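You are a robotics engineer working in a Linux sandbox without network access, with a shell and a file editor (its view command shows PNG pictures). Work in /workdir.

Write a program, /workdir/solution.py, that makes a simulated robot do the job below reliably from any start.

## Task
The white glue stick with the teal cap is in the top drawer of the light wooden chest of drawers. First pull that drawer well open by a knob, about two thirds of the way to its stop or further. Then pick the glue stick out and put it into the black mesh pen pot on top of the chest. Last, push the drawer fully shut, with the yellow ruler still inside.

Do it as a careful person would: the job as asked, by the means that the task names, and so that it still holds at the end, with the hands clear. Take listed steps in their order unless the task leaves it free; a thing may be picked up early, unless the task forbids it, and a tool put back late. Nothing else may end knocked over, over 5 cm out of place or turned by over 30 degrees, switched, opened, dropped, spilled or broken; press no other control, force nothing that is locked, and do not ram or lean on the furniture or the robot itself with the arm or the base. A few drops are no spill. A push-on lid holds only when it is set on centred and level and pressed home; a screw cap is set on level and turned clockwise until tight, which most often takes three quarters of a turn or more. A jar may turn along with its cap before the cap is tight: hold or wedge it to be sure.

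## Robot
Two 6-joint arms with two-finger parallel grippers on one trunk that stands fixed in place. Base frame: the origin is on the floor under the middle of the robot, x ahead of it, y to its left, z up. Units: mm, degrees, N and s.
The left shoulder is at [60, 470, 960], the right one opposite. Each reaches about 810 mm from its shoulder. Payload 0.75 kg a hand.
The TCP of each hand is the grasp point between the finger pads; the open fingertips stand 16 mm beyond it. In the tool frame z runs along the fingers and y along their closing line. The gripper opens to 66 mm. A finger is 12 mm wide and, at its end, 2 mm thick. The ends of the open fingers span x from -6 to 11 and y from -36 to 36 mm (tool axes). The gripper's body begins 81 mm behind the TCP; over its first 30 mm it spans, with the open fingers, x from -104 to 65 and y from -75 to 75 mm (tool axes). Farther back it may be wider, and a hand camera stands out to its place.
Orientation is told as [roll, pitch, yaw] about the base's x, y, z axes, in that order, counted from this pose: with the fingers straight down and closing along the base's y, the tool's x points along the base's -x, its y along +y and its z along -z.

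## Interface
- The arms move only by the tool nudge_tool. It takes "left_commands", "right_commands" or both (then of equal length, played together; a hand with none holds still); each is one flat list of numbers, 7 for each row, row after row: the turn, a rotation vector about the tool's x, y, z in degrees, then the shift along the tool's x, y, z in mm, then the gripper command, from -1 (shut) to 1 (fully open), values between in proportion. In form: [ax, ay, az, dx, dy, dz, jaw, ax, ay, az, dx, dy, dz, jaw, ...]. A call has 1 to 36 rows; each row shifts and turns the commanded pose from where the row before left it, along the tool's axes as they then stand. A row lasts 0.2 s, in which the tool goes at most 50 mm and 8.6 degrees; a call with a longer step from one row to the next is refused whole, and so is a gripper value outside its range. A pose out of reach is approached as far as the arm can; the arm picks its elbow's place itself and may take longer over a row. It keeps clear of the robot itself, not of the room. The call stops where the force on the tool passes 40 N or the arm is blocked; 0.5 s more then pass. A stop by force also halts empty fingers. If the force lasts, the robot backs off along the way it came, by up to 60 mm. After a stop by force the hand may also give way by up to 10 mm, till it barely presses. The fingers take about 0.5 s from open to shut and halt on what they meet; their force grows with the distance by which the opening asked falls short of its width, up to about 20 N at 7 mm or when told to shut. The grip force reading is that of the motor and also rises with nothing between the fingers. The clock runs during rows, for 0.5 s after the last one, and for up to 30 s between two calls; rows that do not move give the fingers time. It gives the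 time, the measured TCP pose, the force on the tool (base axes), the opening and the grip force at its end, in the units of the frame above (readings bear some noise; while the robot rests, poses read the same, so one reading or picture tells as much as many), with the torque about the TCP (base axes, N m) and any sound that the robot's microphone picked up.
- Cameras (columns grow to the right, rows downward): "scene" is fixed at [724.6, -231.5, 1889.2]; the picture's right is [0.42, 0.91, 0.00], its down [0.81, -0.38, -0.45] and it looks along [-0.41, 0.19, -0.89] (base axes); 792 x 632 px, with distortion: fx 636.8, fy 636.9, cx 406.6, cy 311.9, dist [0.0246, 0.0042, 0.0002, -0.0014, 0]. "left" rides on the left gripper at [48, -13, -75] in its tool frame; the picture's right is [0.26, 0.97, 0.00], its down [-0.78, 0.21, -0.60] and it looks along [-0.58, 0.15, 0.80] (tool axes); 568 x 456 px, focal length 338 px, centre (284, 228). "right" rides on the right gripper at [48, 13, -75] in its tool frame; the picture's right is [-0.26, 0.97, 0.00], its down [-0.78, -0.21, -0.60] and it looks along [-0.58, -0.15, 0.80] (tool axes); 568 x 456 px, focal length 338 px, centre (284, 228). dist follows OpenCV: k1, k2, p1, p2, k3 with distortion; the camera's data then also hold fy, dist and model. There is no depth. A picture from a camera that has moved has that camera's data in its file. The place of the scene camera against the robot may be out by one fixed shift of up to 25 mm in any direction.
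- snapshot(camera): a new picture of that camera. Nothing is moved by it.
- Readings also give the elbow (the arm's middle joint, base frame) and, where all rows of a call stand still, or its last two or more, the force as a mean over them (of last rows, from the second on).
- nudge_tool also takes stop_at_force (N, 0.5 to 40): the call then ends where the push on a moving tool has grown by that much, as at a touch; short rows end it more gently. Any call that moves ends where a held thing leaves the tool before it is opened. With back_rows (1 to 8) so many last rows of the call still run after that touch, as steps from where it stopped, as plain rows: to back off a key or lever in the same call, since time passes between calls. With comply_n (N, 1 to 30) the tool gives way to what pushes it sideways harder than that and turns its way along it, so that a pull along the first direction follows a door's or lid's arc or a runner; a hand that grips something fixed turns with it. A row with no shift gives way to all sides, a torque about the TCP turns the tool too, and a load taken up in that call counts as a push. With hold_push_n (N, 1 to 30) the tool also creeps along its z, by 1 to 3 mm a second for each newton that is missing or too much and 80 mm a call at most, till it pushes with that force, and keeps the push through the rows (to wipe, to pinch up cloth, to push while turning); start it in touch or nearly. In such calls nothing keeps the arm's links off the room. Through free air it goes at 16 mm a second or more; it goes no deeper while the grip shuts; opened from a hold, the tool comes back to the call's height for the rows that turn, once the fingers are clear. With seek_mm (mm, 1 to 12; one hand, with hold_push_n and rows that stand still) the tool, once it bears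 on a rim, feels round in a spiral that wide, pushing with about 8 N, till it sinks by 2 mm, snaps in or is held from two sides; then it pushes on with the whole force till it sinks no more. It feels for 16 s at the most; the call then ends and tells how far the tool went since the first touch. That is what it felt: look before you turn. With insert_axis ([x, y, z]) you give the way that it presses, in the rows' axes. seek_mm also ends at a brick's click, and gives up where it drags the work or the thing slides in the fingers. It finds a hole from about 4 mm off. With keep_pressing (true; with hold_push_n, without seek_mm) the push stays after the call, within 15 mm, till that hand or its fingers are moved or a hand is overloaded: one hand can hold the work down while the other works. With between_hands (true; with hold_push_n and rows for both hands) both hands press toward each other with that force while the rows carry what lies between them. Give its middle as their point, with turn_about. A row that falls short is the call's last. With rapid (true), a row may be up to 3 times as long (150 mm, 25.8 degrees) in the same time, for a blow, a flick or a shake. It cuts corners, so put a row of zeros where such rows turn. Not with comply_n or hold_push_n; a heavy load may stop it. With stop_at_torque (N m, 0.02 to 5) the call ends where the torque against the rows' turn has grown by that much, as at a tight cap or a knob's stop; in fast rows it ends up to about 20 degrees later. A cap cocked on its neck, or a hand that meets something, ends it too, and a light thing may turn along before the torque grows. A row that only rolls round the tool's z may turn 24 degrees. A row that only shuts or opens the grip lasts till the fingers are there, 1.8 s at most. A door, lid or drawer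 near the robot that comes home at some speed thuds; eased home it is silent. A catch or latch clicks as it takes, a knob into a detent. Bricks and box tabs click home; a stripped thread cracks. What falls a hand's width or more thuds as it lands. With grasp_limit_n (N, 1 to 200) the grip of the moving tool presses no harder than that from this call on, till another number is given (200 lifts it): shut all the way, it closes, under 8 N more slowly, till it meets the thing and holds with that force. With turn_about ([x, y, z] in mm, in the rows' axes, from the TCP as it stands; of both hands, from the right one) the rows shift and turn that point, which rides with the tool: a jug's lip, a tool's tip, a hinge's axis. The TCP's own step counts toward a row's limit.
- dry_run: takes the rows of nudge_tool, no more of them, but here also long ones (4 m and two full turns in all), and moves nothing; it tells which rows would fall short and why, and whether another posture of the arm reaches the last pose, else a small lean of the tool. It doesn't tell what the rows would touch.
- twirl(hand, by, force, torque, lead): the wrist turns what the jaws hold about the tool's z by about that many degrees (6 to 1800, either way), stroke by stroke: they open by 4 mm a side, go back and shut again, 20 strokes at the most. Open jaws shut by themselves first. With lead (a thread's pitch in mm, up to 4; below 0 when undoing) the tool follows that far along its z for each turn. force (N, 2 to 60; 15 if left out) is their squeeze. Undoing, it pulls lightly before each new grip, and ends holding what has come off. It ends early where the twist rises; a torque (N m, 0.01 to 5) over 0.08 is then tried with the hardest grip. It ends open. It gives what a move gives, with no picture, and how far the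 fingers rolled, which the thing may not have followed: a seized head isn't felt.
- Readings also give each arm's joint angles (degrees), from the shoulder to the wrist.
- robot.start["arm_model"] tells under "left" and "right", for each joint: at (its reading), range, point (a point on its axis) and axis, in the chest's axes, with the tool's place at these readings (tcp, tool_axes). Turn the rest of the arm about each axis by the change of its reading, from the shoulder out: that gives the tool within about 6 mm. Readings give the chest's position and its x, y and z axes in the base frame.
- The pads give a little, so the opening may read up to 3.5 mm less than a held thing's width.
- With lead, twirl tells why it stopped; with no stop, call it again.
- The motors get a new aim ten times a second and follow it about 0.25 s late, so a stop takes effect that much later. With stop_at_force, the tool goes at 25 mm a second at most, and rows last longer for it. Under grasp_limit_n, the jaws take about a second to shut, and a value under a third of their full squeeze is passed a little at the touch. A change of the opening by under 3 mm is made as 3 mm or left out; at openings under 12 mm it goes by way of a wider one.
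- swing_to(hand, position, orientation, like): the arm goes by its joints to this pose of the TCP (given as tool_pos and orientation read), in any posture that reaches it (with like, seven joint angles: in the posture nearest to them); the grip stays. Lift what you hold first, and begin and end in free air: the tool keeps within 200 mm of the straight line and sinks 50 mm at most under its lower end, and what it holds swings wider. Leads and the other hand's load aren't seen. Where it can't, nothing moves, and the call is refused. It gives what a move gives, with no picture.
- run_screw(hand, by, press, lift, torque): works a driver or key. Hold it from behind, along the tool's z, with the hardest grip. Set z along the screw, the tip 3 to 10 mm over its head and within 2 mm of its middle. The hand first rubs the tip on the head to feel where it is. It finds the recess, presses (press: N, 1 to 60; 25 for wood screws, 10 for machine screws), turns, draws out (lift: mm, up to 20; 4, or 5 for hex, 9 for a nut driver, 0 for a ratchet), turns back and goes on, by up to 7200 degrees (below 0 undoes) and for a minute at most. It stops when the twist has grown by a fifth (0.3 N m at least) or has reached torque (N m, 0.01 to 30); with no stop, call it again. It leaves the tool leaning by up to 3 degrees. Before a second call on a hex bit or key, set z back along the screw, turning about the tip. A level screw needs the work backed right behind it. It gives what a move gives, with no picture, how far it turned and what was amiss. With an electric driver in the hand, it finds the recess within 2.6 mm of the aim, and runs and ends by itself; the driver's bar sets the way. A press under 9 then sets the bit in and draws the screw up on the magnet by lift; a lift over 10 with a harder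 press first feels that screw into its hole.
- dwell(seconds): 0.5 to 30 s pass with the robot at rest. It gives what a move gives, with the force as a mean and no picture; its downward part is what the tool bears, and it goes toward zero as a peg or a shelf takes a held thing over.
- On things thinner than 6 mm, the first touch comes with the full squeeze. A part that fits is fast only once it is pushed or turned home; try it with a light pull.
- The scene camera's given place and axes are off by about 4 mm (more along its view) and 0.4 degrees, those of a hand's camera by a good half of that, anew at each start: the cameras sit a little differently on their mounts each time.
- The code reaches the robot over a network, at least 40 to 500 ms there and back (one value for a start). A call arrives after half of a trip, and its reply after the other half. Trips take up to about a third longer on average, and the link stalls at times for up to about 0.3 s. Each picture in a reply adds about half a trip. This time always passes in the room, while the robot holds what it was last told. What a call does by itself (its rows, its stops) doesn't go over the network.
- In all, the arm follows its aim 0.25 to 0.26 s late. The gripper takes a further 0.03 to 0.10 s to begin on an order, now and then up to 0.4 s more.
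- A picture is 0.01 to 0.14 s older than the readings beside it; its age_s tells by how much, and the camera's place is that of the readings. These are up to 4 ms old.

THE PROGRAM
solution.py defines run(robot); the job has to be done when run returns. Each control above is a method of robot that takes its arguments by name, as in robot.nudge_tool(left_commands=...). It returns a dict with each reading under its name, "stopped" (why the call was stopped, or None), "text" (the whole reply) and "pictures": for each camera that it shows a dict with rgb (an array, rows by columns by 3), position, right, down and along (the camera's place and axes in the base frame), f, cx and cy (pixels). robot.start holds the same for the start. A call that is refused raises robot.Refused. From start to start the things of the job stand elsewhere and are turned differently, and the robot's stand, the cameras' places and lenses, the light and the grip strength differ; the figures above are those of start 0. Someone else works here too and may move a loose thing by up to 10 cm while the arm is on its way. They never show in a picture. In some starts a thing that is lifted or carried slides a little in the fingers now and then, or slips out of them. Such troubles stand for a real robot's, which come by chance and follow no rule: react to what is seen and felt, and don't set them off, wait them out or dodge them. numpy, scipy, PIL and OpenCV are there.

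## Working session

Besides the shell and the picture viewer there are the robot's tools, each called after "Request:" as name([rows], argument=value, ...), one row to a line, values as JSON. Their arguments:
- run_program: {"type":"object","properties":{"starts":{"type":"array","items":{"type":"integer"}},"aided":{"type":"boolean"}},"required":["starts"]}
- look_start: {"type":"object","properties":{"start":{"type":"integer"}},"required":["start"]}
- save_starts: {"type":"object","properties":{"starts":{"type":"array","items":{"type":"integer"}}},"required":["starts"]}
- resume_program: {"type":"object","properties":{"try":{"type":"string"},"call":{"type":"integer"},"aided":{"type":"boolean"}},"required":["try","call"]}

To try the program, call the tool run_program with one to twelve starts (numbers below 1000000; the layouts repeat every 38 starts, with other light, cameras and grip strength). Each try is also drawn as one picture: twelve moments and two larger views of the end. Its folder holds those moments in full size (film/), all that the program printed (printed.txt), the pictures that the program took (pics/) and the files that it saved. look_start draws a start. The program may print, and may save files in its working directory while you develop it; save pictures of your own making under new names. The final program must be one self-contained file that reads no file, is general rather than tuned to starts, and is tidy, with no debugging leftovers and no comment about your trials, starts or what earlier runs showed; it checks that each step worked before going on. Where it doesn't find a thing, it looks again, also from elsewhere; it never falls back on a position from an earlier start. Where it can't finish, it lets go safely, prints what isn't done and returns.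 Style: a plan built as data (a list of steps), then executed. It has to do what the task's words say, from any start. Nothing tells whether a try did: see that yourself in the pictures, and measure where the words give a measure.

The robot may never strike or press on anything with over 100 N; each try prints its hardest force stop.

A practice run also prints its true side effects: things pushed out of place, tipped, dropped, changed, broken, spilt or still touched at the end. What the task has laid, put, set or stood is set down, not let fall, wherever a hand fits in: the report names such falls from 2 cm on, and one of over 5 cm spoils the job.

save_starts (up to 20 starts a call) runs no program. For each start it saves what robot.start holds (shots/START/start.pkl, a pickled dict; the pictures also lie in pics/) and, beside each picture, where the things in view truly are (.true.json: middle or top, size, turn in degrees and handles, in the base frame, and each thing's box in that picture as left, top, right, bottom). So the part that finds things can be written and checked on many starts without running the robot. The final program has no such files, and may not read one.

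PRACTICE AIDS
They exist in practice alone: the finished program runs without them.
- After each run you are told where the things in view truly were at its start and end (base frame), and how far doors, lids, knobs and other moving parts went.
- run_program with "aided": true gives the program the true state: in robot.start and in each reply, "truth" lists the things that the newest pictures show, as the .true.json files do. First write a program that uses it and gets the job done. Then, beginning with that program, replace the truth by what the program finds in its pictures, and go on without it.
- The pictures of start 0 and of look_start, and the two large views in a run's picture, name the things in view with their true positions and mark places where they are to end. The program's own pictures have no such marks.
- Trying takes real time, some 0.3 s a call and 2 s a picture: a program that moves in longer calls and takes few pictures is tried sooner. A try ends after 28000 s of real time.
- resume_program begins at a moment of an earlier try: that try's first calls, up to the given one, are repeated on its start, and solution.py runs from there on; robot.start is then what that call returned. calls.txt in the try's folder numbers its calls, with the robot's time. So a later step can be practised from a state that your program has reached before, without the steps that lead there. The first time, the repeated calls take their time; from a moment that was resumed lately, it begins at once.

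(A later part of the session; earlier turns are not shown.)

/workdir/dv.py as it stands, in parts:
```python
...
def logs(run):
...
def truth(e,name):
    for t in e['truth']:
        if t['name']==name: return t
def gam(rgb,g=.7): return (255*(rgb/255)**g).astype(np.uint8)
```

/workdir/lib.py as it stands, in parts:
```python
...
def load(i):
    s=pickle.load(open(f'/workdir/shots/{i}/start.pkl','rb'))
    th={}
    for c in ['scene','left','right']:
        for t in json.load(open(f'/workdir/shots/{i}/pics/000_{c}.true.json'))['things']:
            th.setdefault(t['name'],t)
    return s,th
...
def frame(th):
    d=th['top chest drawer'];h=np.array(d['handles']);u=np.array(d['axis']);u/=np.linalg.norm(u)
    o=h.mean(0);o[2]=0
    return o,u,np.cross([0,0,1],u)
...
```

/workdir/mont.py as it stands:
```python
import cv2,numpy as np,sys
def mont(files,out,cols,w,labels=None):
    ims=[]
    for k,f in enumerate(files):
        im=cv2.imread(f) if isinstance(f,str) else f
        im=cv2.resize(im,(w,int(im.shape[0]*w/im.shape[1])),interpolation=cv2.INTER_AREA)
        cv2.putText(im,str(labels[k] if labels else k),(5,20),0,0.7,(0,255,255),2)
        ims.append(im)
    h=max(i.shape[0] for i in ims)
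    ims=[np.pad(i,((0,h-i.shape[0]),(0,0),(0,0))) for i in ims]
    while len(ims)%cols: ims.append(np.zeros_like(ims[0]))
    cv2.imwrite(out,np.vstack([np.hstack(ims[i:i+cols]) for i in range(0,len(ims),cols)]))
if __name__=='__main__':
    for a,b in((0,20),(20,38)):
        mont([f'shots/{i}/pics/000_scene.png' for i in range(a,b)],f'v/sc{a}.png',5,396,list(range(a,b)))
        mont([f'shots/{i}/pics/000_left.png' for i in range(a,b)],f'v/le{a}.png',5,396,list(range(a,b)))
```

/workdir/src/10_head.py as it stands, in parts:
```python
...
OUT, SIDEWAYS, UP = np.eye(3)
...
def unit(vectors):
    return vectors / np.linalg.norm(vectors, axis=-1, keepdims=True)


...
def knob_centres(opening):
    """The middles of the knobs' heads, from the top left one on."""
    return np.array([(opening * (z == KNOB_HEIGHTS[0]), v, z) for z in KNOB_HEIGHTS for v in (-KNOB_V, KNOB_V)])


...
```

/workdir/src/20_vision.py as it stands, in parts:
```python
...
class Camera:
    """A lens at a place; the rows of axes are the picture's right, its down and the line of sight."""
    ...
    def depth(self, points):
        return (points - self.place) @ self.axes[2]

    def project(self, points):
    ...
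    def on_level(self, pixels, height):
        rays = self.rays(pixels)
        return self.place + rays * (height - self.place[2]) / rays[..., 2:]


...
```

View /workdir/v/a.png

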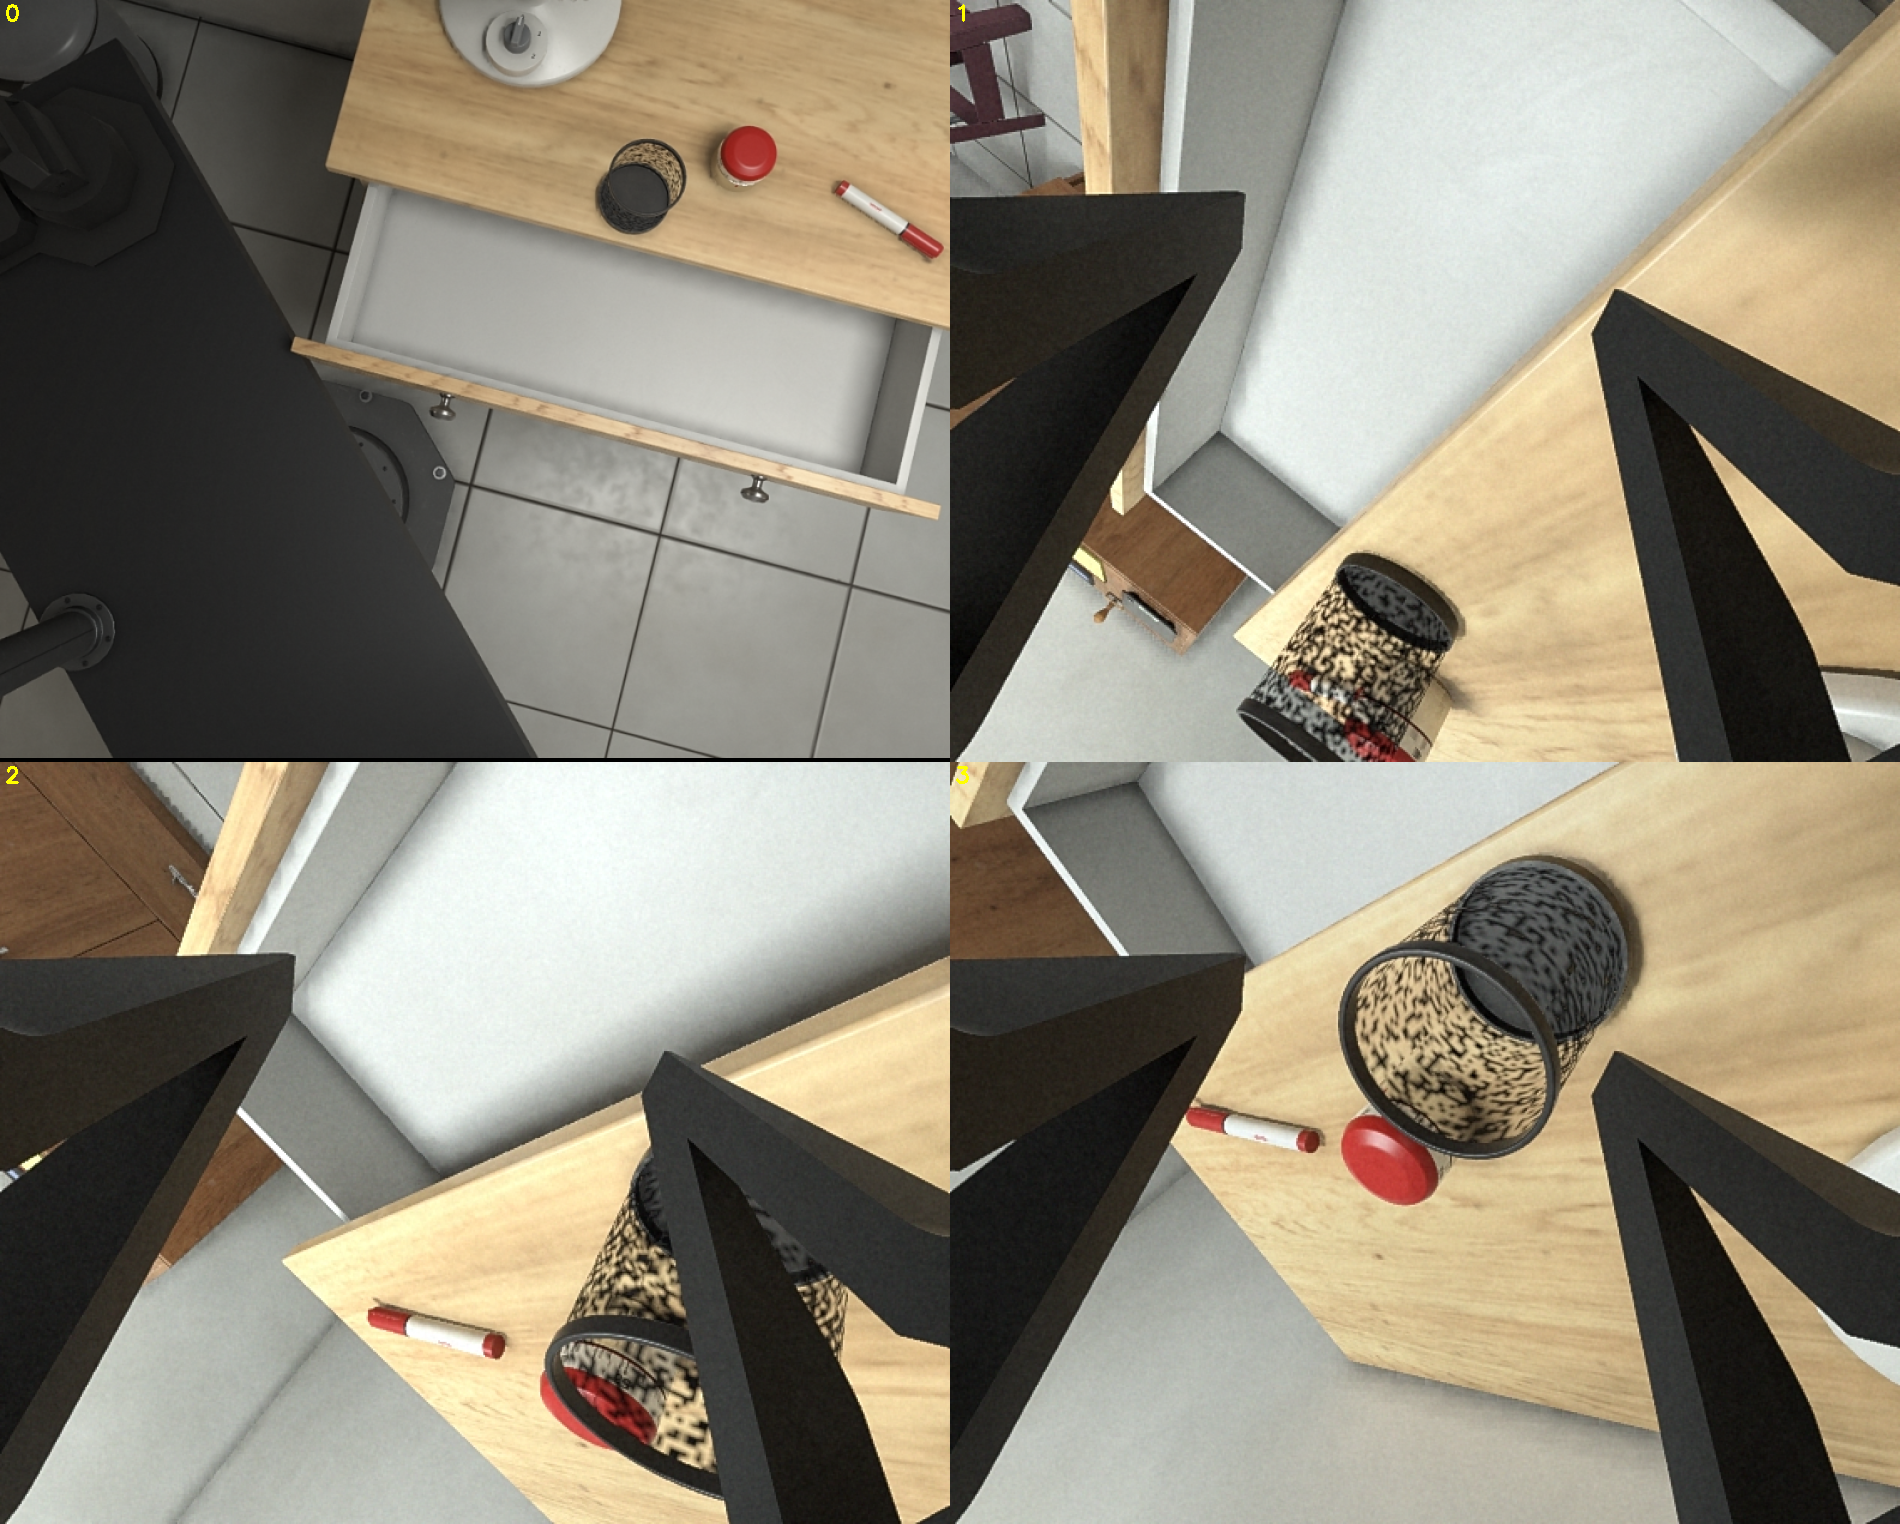

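View /workdir/v/b.png

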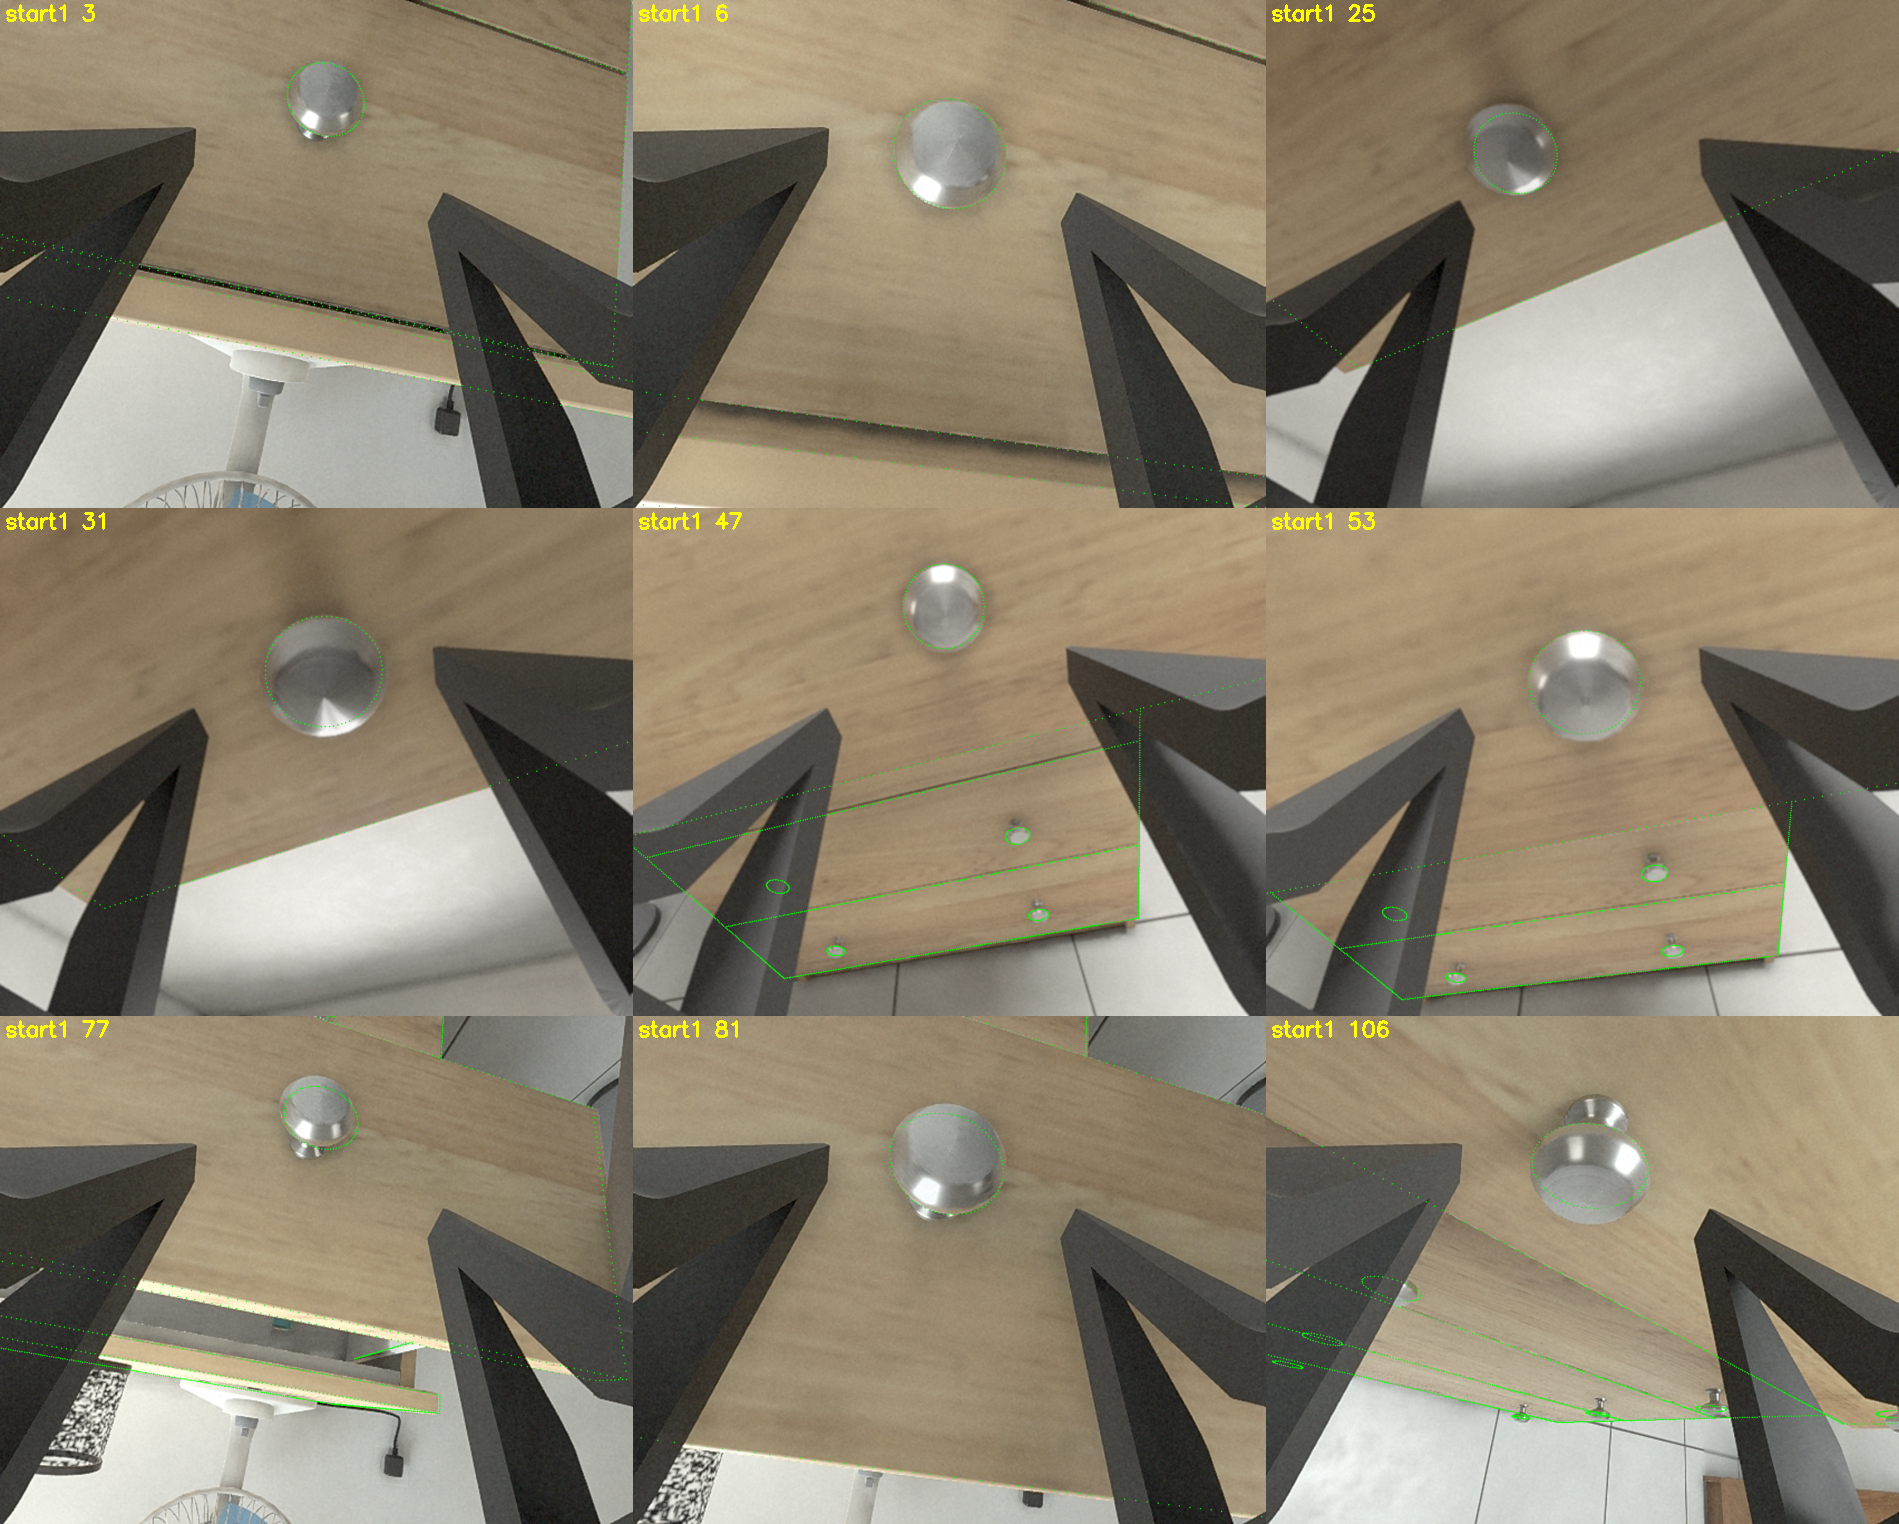

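```bash
cd /workdir; cat > t17.py <<'E'
from dv import *
L=logs('007_start1')
for e in L:
    if e['side']!='scene': print(e['n'],[t['name'] for t in e['truth']])
e=[e for e in L if e['n']==77][0]
im=e['raw']['rgb'][230:400,150:420]
cv2.imwrite('v/a.png',cv2.resize(gam(im,.5)[...,::-1],None,fx=6,fy=6,interpolation=cv2.INTER_CUBIC))
c=Camera(e['raw'],*e['cam']);print(c.place,c.on_level(np.array([[252.,279],[244,279],[260,279]]),827))
E
OMP_NUM_THREADS=1 python3 t17.py; cat runs/007_start1/calls.txt | head -30
```

```text
0 ['top chest drawer', 'pen pot', 'desk fan vanes', 'desk fan speed dial', 'desk fan']
0 ['top chest drawer', 'pen pot', 'desk fan vanes', 'desk fan speed dial', 'desk fan']
3 ['top chest drawer', 'pen pot', 'desk fan speed dial', 'kitchen timer', 'dial', 'desk fan', 'second chest drawer', 'desk fan vanes']
6 ['top chest drawer', 'pen pot', 'desk fan speed dial', 'kitchen timer', 'dial', 'desk fan', 'second chest drawer']
18 ['top chest drawer', 'pen pot', 'desk fan speed dial', 'kitchen timer', 'dial']
25 ['top chest drawer', 'pen pot', 'desk fan vanes', 'marker pen', 'desk fan', 'desk fan speed dial', 'desk fan plug', 'kitchen timer', 'dial']
31 ['top chest drawer', 'pen pot', 'marker pen', 'desk fan vanes', 'kitchen timer', 'desk fan', 'dial', 'desk fan speed dial', 'desk fan plug']
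44 ['top chest drawer', 'pen pot', 'desk fan vanes', 'desk fan', 'desk fan speed dial', 'desk fan plug', 'marker pen']
47 ['top chest drawer', 'pen pot', 'desk fan vanes', 'desk fan', 'desk fan speed dial', 'desk fan plug', 'marker pen']
53 ['top chest drawer', 'pen pot', 'desk fan vanes', 'desk fan', 'desk fan speed dial', 'desk fan plug', 'marker pen', 'kitchen timer', 'dial']
64 ['top chest drawer', 'pen pot', 'desk fan vanes', 'desk fan', 'desk fan speed dial', 'desk fan plug', 'marker pen']
69 ['top chest drawer', 'pen pot', 'desk fan speed dial', 'desk fan', 'dial', 'kitchen timer']
71 ['top chest drawer', 'pen pot', 'dial', 'kitchen timer', 'desk fan speed dial', 'desk fan', 'marker pen']
73 ['top chest drawer', 'pen pot', 'dial', 'desk fan speed dial', 'kitchen timer', 'desk fan', 'marker pen']
77 ['top chest drawer', 'glue stick', 'pen pot']
81 ['top chest drawer', 'pen pot']
97 ['top chest drawer', 'pen pot', 'desk fan speed dial', 'kitchen timer', 'dial', 'desk fan', 'second chest drawer']
100 ['top chest drawer', 'pen pot', 'desk fan speed dial', 'kitchen timer', 'dial', 'desk fan', 'second chest drawer']
106 ['top chest drawer', 'pen pot', 'desk fan speed dial', 'kitchen timer', 'dial', 'second chest drawer', 'desk fan']
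120 ['top chest drawer', 'pen pot', 'desk fan speed dial', 'kitchen timer', 'dial', 'second chest drawer', 'desk fan']
[ 370.4 -187.5  915.8] [[ -99.6 -230.9  827. ]
 [-111.3 -220.8  827. ]
 [ -88.3 -240.7  827. ]]
1 19.8 s nudge_tool
2 23.7 s nudge_tool
3 23.8 s snapshot
4 26.9 s nudge_tool
5 27.8 s nudge_tool
6 27.9 s snapshot
7 30.5 s nudge_tool
8 31.3 s nudge_tool
9 32.1 s nudge_tool
10 33.0 s nudge_tool
11 34.8 s nudge_tool
12 37.0 s nudge_tool
13 39.3 s nudge_tool
14 41.7 s nudge_tool
15 42.5 s nudge_tool
16 44.1 s nudge_tool
17 46.0 s nudge_tool
18 46.1 s snapshot
19 50.0 s nudge_tool
20 56.5 s nudge_tool
21 59.0 s nudge_tool
22 60.4 s nudge_tool
23 68.3 s nudge_tool
24 70.9 s nudge_tool
25 71.0 s snapshot
26 73.8 s nudge_tool
27 74.8 s nudge_tool
28 75.6 s nudge_tool
29 76.5 s nudge_tool
30 77.3 s nudge_tool
```

View /workdir/v/a.png

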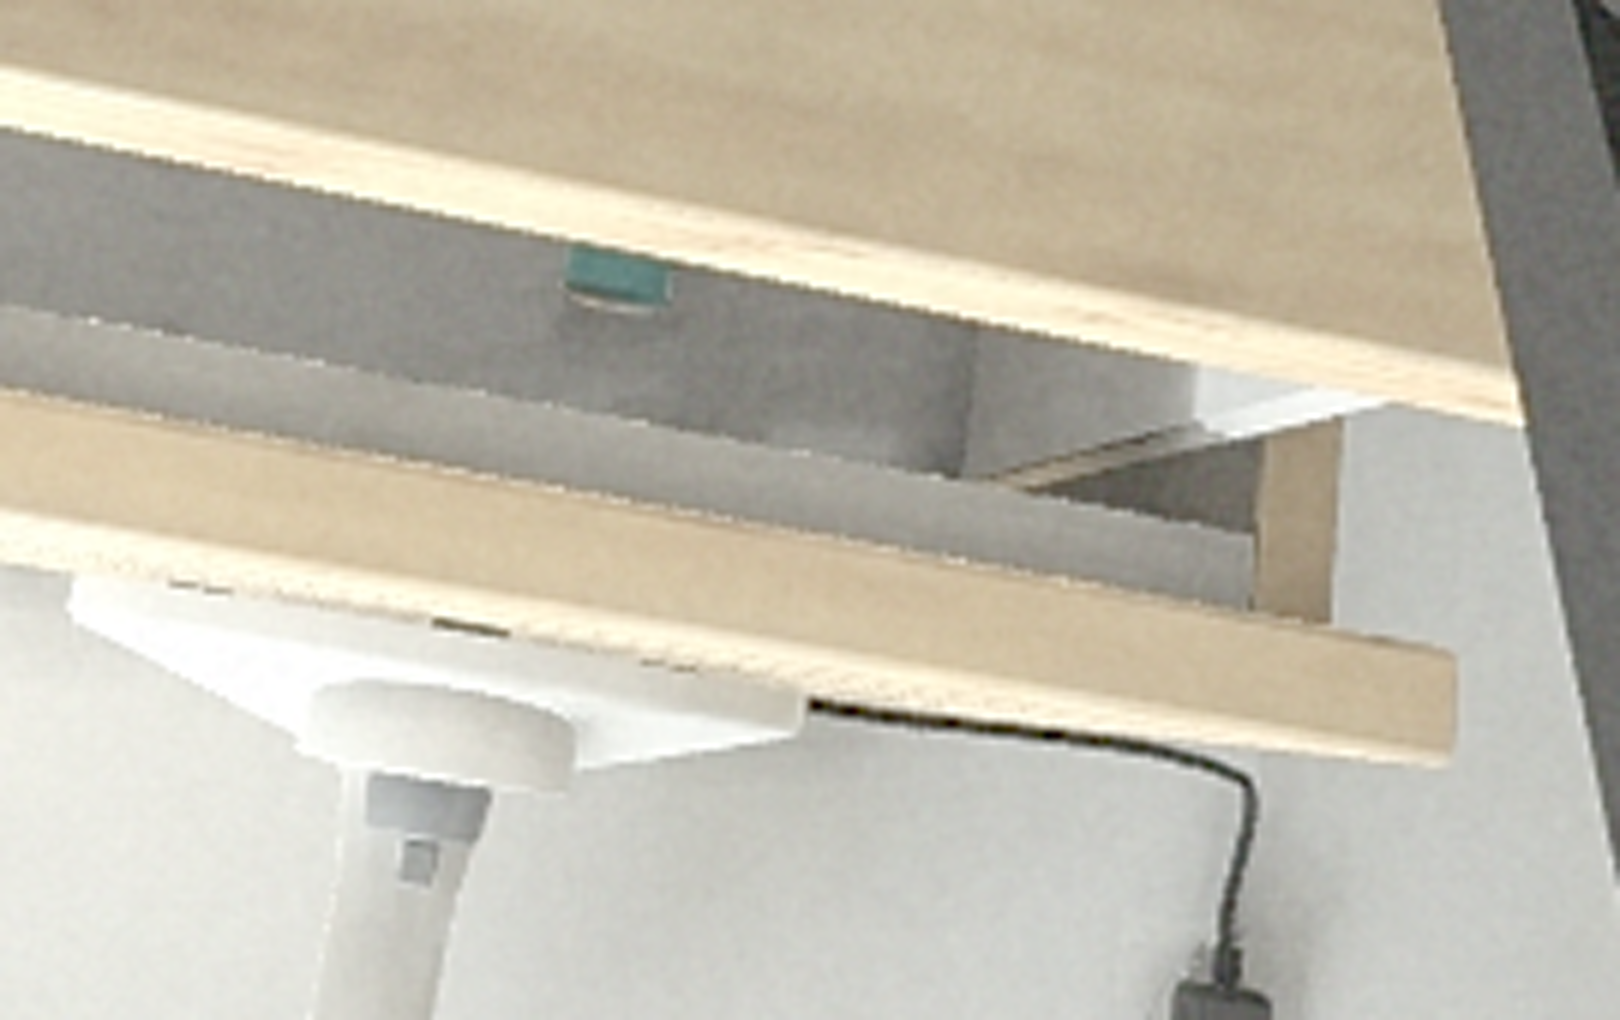

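View /workdir/runs/007_start1/film.png

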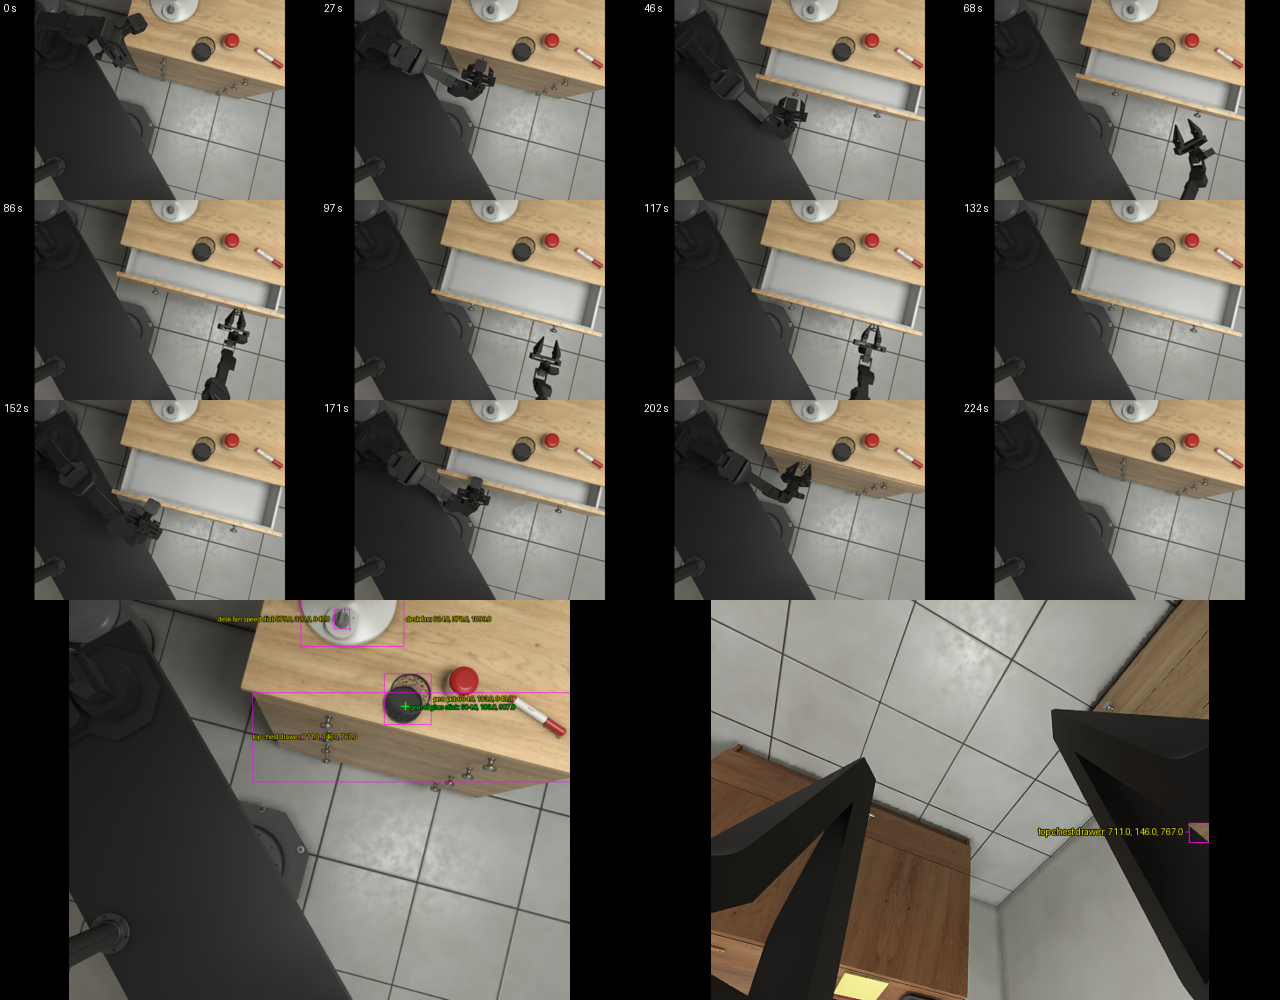

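```bash
cd /workdir; cat > t17.py <<'E'
from dv import *
for run in ('007_start1','007_start3','007_start4'):
  L=logs(run);s,th=load(int(run[-1]));o,u,v=frame(th);A=np.column_stack([u,v,UP])
  for e in L:
    for n in('glue stick','ruler'):
        t=truth(e,n)
        if t: print(run,e['n'],n,(np.array(t['centre'])-o)@A,truth(e,'top chest drawer')['now'],t)
E
OMP_NUM_THREADS=1 python3 t17.py
```

```text
007_start1 77 glue stick [-102.9 -234.4  779. ] 227.2 {'name': 'glue stick', 'centre': [498.0, 264.0, 779.0], 'size': [25.0, 24.0, 97.0], 'yaw': 177.0, 'tilt': 0, 'foot_top_z': [730.0, 827.0]}
007_start3 -1 glue stick [172.2  10.3 779. ] 263.3 {'name': 'glue stick', 'centre': [618.0, -174.0, 779.0], 'size': [25.0, 24.0, 97.0], 'yaw': 46.0, 'tilt': 0, 'foot_top_z': [730.0, 827.0]}
007_start3 58 glue stick [172.2  10.3 779. ] 263.3 {'name': 'glue stick', 'centre': [618.0, -174.0, 779.0], 'size': [25.0, 24.0, 97.0], 'yaw': 46.0, 'tilt': 0, 'foot_top_z': [730.0, 827.0]}
007_start3 60 glue stick [172.2  10.3 779. ] 263.3 {'name': 'glue stick', 'centre': [618.0, -174.0, 779.0], 'size': [25.0, 24.0, 97.0], 'yaw': 46.0, 'tilt': 0, 'foot_top_z': [730.0, 827.0]}
007_start3 60 ruler [ 32.2 122.  732. ] 263.3 {'name': 'ruler', 'centre': [796.0, -154.0, 732.0], 'size': [312.0, 34.0, 3.0], 'yaw': -45.0, 'tilt': 0, 'foot_top_z': [730.0, 733.0]}
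007_start3 62 glue stick [172.2  10.3 779. ] 263.3 {'name': 'glue stick', 'centre': [618.0, -174.0, 779.0], 'size': [25.0, 24.0, 97.0], 'yaw': 46.0, 'tilt': 0, 'foot_top_z': [730.0, 827.0]}
007_start3 68 glue stick [172.2  10.3 779. ] 263.3 {'name': 'glue stick', 'centre': [618.0, -174.0, 779.0], 'size': [25.0, 24.0, 97.0], 'yaw': 46.0, 'tilt': 0, 'foot_top_z': [730.0, 827.0]}
007_start3 74 glue stick [172.2  10.3 779. ] 263.3 {'name': 'glue stick', 'centre': [618.0, -174.0, 779.0], 'size': [25.0, 24.0, 97.0], 'yaw': 46.0, 'tilt': 0, 'foot_top_z': [730.0, 827.0]}
007_start3 74 ruler [ 32.2 122.  732. ] 263.3 {'name': 'ruler', 'centre': [796.0, -154.0, 732.0], 'size': [312.0, 34.0, 3.0], 'yaw': -45.0, 'tilt': 0, 'foot_top_z': [730.0, 733.0]}
007_start3 90 glue stick [-32.9  10.3 779. ] 57.4 {'name': 'glue stick', 'centre': [763.0, -29.0, 779.0], 'size': [25.0, 24.0, 97.0], 'yaw': 46.0, 'tilt': 0, 'foot_top_z': [730.0, 827.0]}
007_start3 90 ruler [-173.6  122.7  732. ] 57.4 {'name': 'ruler', 'centre': [942.0, -9.0, 732.0], 'size': [312.0, 34.0, 3.0], 'yaw': -45.0, 'tilt': 0, 'foot_top_z': [730.0, 733.0]}
007_start4 -1 glue stick [ 100.8 -171.5  779. ] 265.1 {'name': 'glue stick', 'centre': [540.0, 146.0, 779.0], 'size': [25.0, 24.0, 97.0], 'yaw': 159.0, 'tilt': 0, 'foot_top_z': [730.0, 827.0]}
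007_start4 31 glue stick [ 100.8 -171.5  779. ] 265.1 {'name': 'glue stick', 'centre': [540.0, 146.0, 779.0], 'size': [25.0, 24.0, 97.0], 'yaw': 159.0, 'tilt': 0, 'foot_top_z': [730.0, 827.0]}
007_start4 33 glue stick [ 100.8 -171.5  779. ] 265.1 {'name': 'glue stick', 'centre': [540.0, 146.0, 779.0], 'size': [25.0, 24.0, 97.0], 'yaw': 159.0, 'tilt': 0, 'foot_top_z': [730.0, 827.0]}
007_start4 33 ruler [-115.6   -0.4  732. ] 265.1 {'name': 'ruler', 'centre': [814.0, 178.0, 732.0], 'size': [312.0, 34.0, 3.0], 'yaw': -45.0, 'tilt': 0, 'foot_top_z': [730.0, 733.0]}
007_start4 35 glue stick [ 100.8 -171.5  779. ] 265.1 {'name': 'glue stick', 'centre': [540.0, 146.0, 779.0], 'size': [25.0, 24.0, 97.0], 'yaw': 159.0, 'tilt': 0, 'foot_top_z': [730.0, 827.0]}
007_start4 35 ruler [-115.6   -0.4  732. ] 265.1 {'name': 'ruler', 'centre': [814.0, 178.0, 732.0], 'size': [312.0, 34.0, 3.0], 'yaw': -45.0, 'tilt': 0, 'foot_top_z': [730.0, 733.0]}
007_start4 37 glue stick [ 100.8 -171.5  779. ] 265.1 {'name': 'glue stick', 'centre': [540.0, 146.0, 779.0], 'size': [25.0, 24.0, 97.0], 'yaw': 159.0, 'tilt': 0, 'foot_top_z': [730.0, 827.0]}
007_start4 37 ruler [-115.6   -0.4  732. ] 265.1 {'name': 'ruler', 'centre': [814.0, 178.0, 732.0], 'size': [312.0, 34.0, 3.0], 'yaw': -45.0, 'tilt': 0, 'foot_top_z': [730.0, 733.0]}
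007_start4 42 glue stick [ 100.8 -171.5  779. ] 265.1 {'name': 'glue stick', 'centre': [540.0, 146.0, 779.0], 'size': [25.0, 24.0, 97.0], 'yaw': 159.0, 'tilt': 0, 'foot_top_z': [730.0, 827.0]}
007_start4 48 glue stick [ 100.8 -171.5  779. ] 265.1 {'name': 'glue stick', 'centre': [540.0, 146.0, 779.0], 'size': [25.0, 24.0, 97.0], 'yaw': 159.0, 'tilt': 0, 'foot_top_z': [730.0, 827.0]}
007_start4 64 glue stick [-163.7 -171.5  779. ] 0.4 {'name': 'glue stick', 'centre': [727.0, 333.0, 779.0], 'size': [25.0, 24.0, 97.0], 'yaw': 159.0, 'tilt': 0, 'foot_top_z': [730.0, 827.0]}
```

```bash
cd /workdir; cat > t18.py <<'E'
from dv import *
ims=[];lab=[]
for run in ('007_start1','007_start3','007_start4'):
  for e in logs(run):
    if e['side']=='scene':continue
    c=Camera(e['raw'],*e['cam']);t=truth(e,'top chest drawer')['now']
    for k in knob_centres(t)[:2]:
        d=np.linalg.norm(k-c.place);p=c.project(k)
        if d<200 and 50<p[0]<520 and 50<p[1]<400:
            x,y=p.astype(int);r=int(338*30/c.depth(k))
            im=np.pad(gam(e['raw']['rgb']),((100,100),(100,100),(0,0)))[y+100-r:y+100+r,x+100-r:x+100+r,::-1]
            ims.append(cv2.resize(im,(400,400),interpolation=cv2.INTER_CUBIC));lab.append(f"{run[-1]} {e['n']} {d:.0f} {np.degrees(np.arccos(unit(c.place-k)[0])):.0f}")
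mont(ims,'v/a.png',6,316,lab)
E
OMP_NUM_THREADS=1 python3 t18.py
```

```text
(no output)
```

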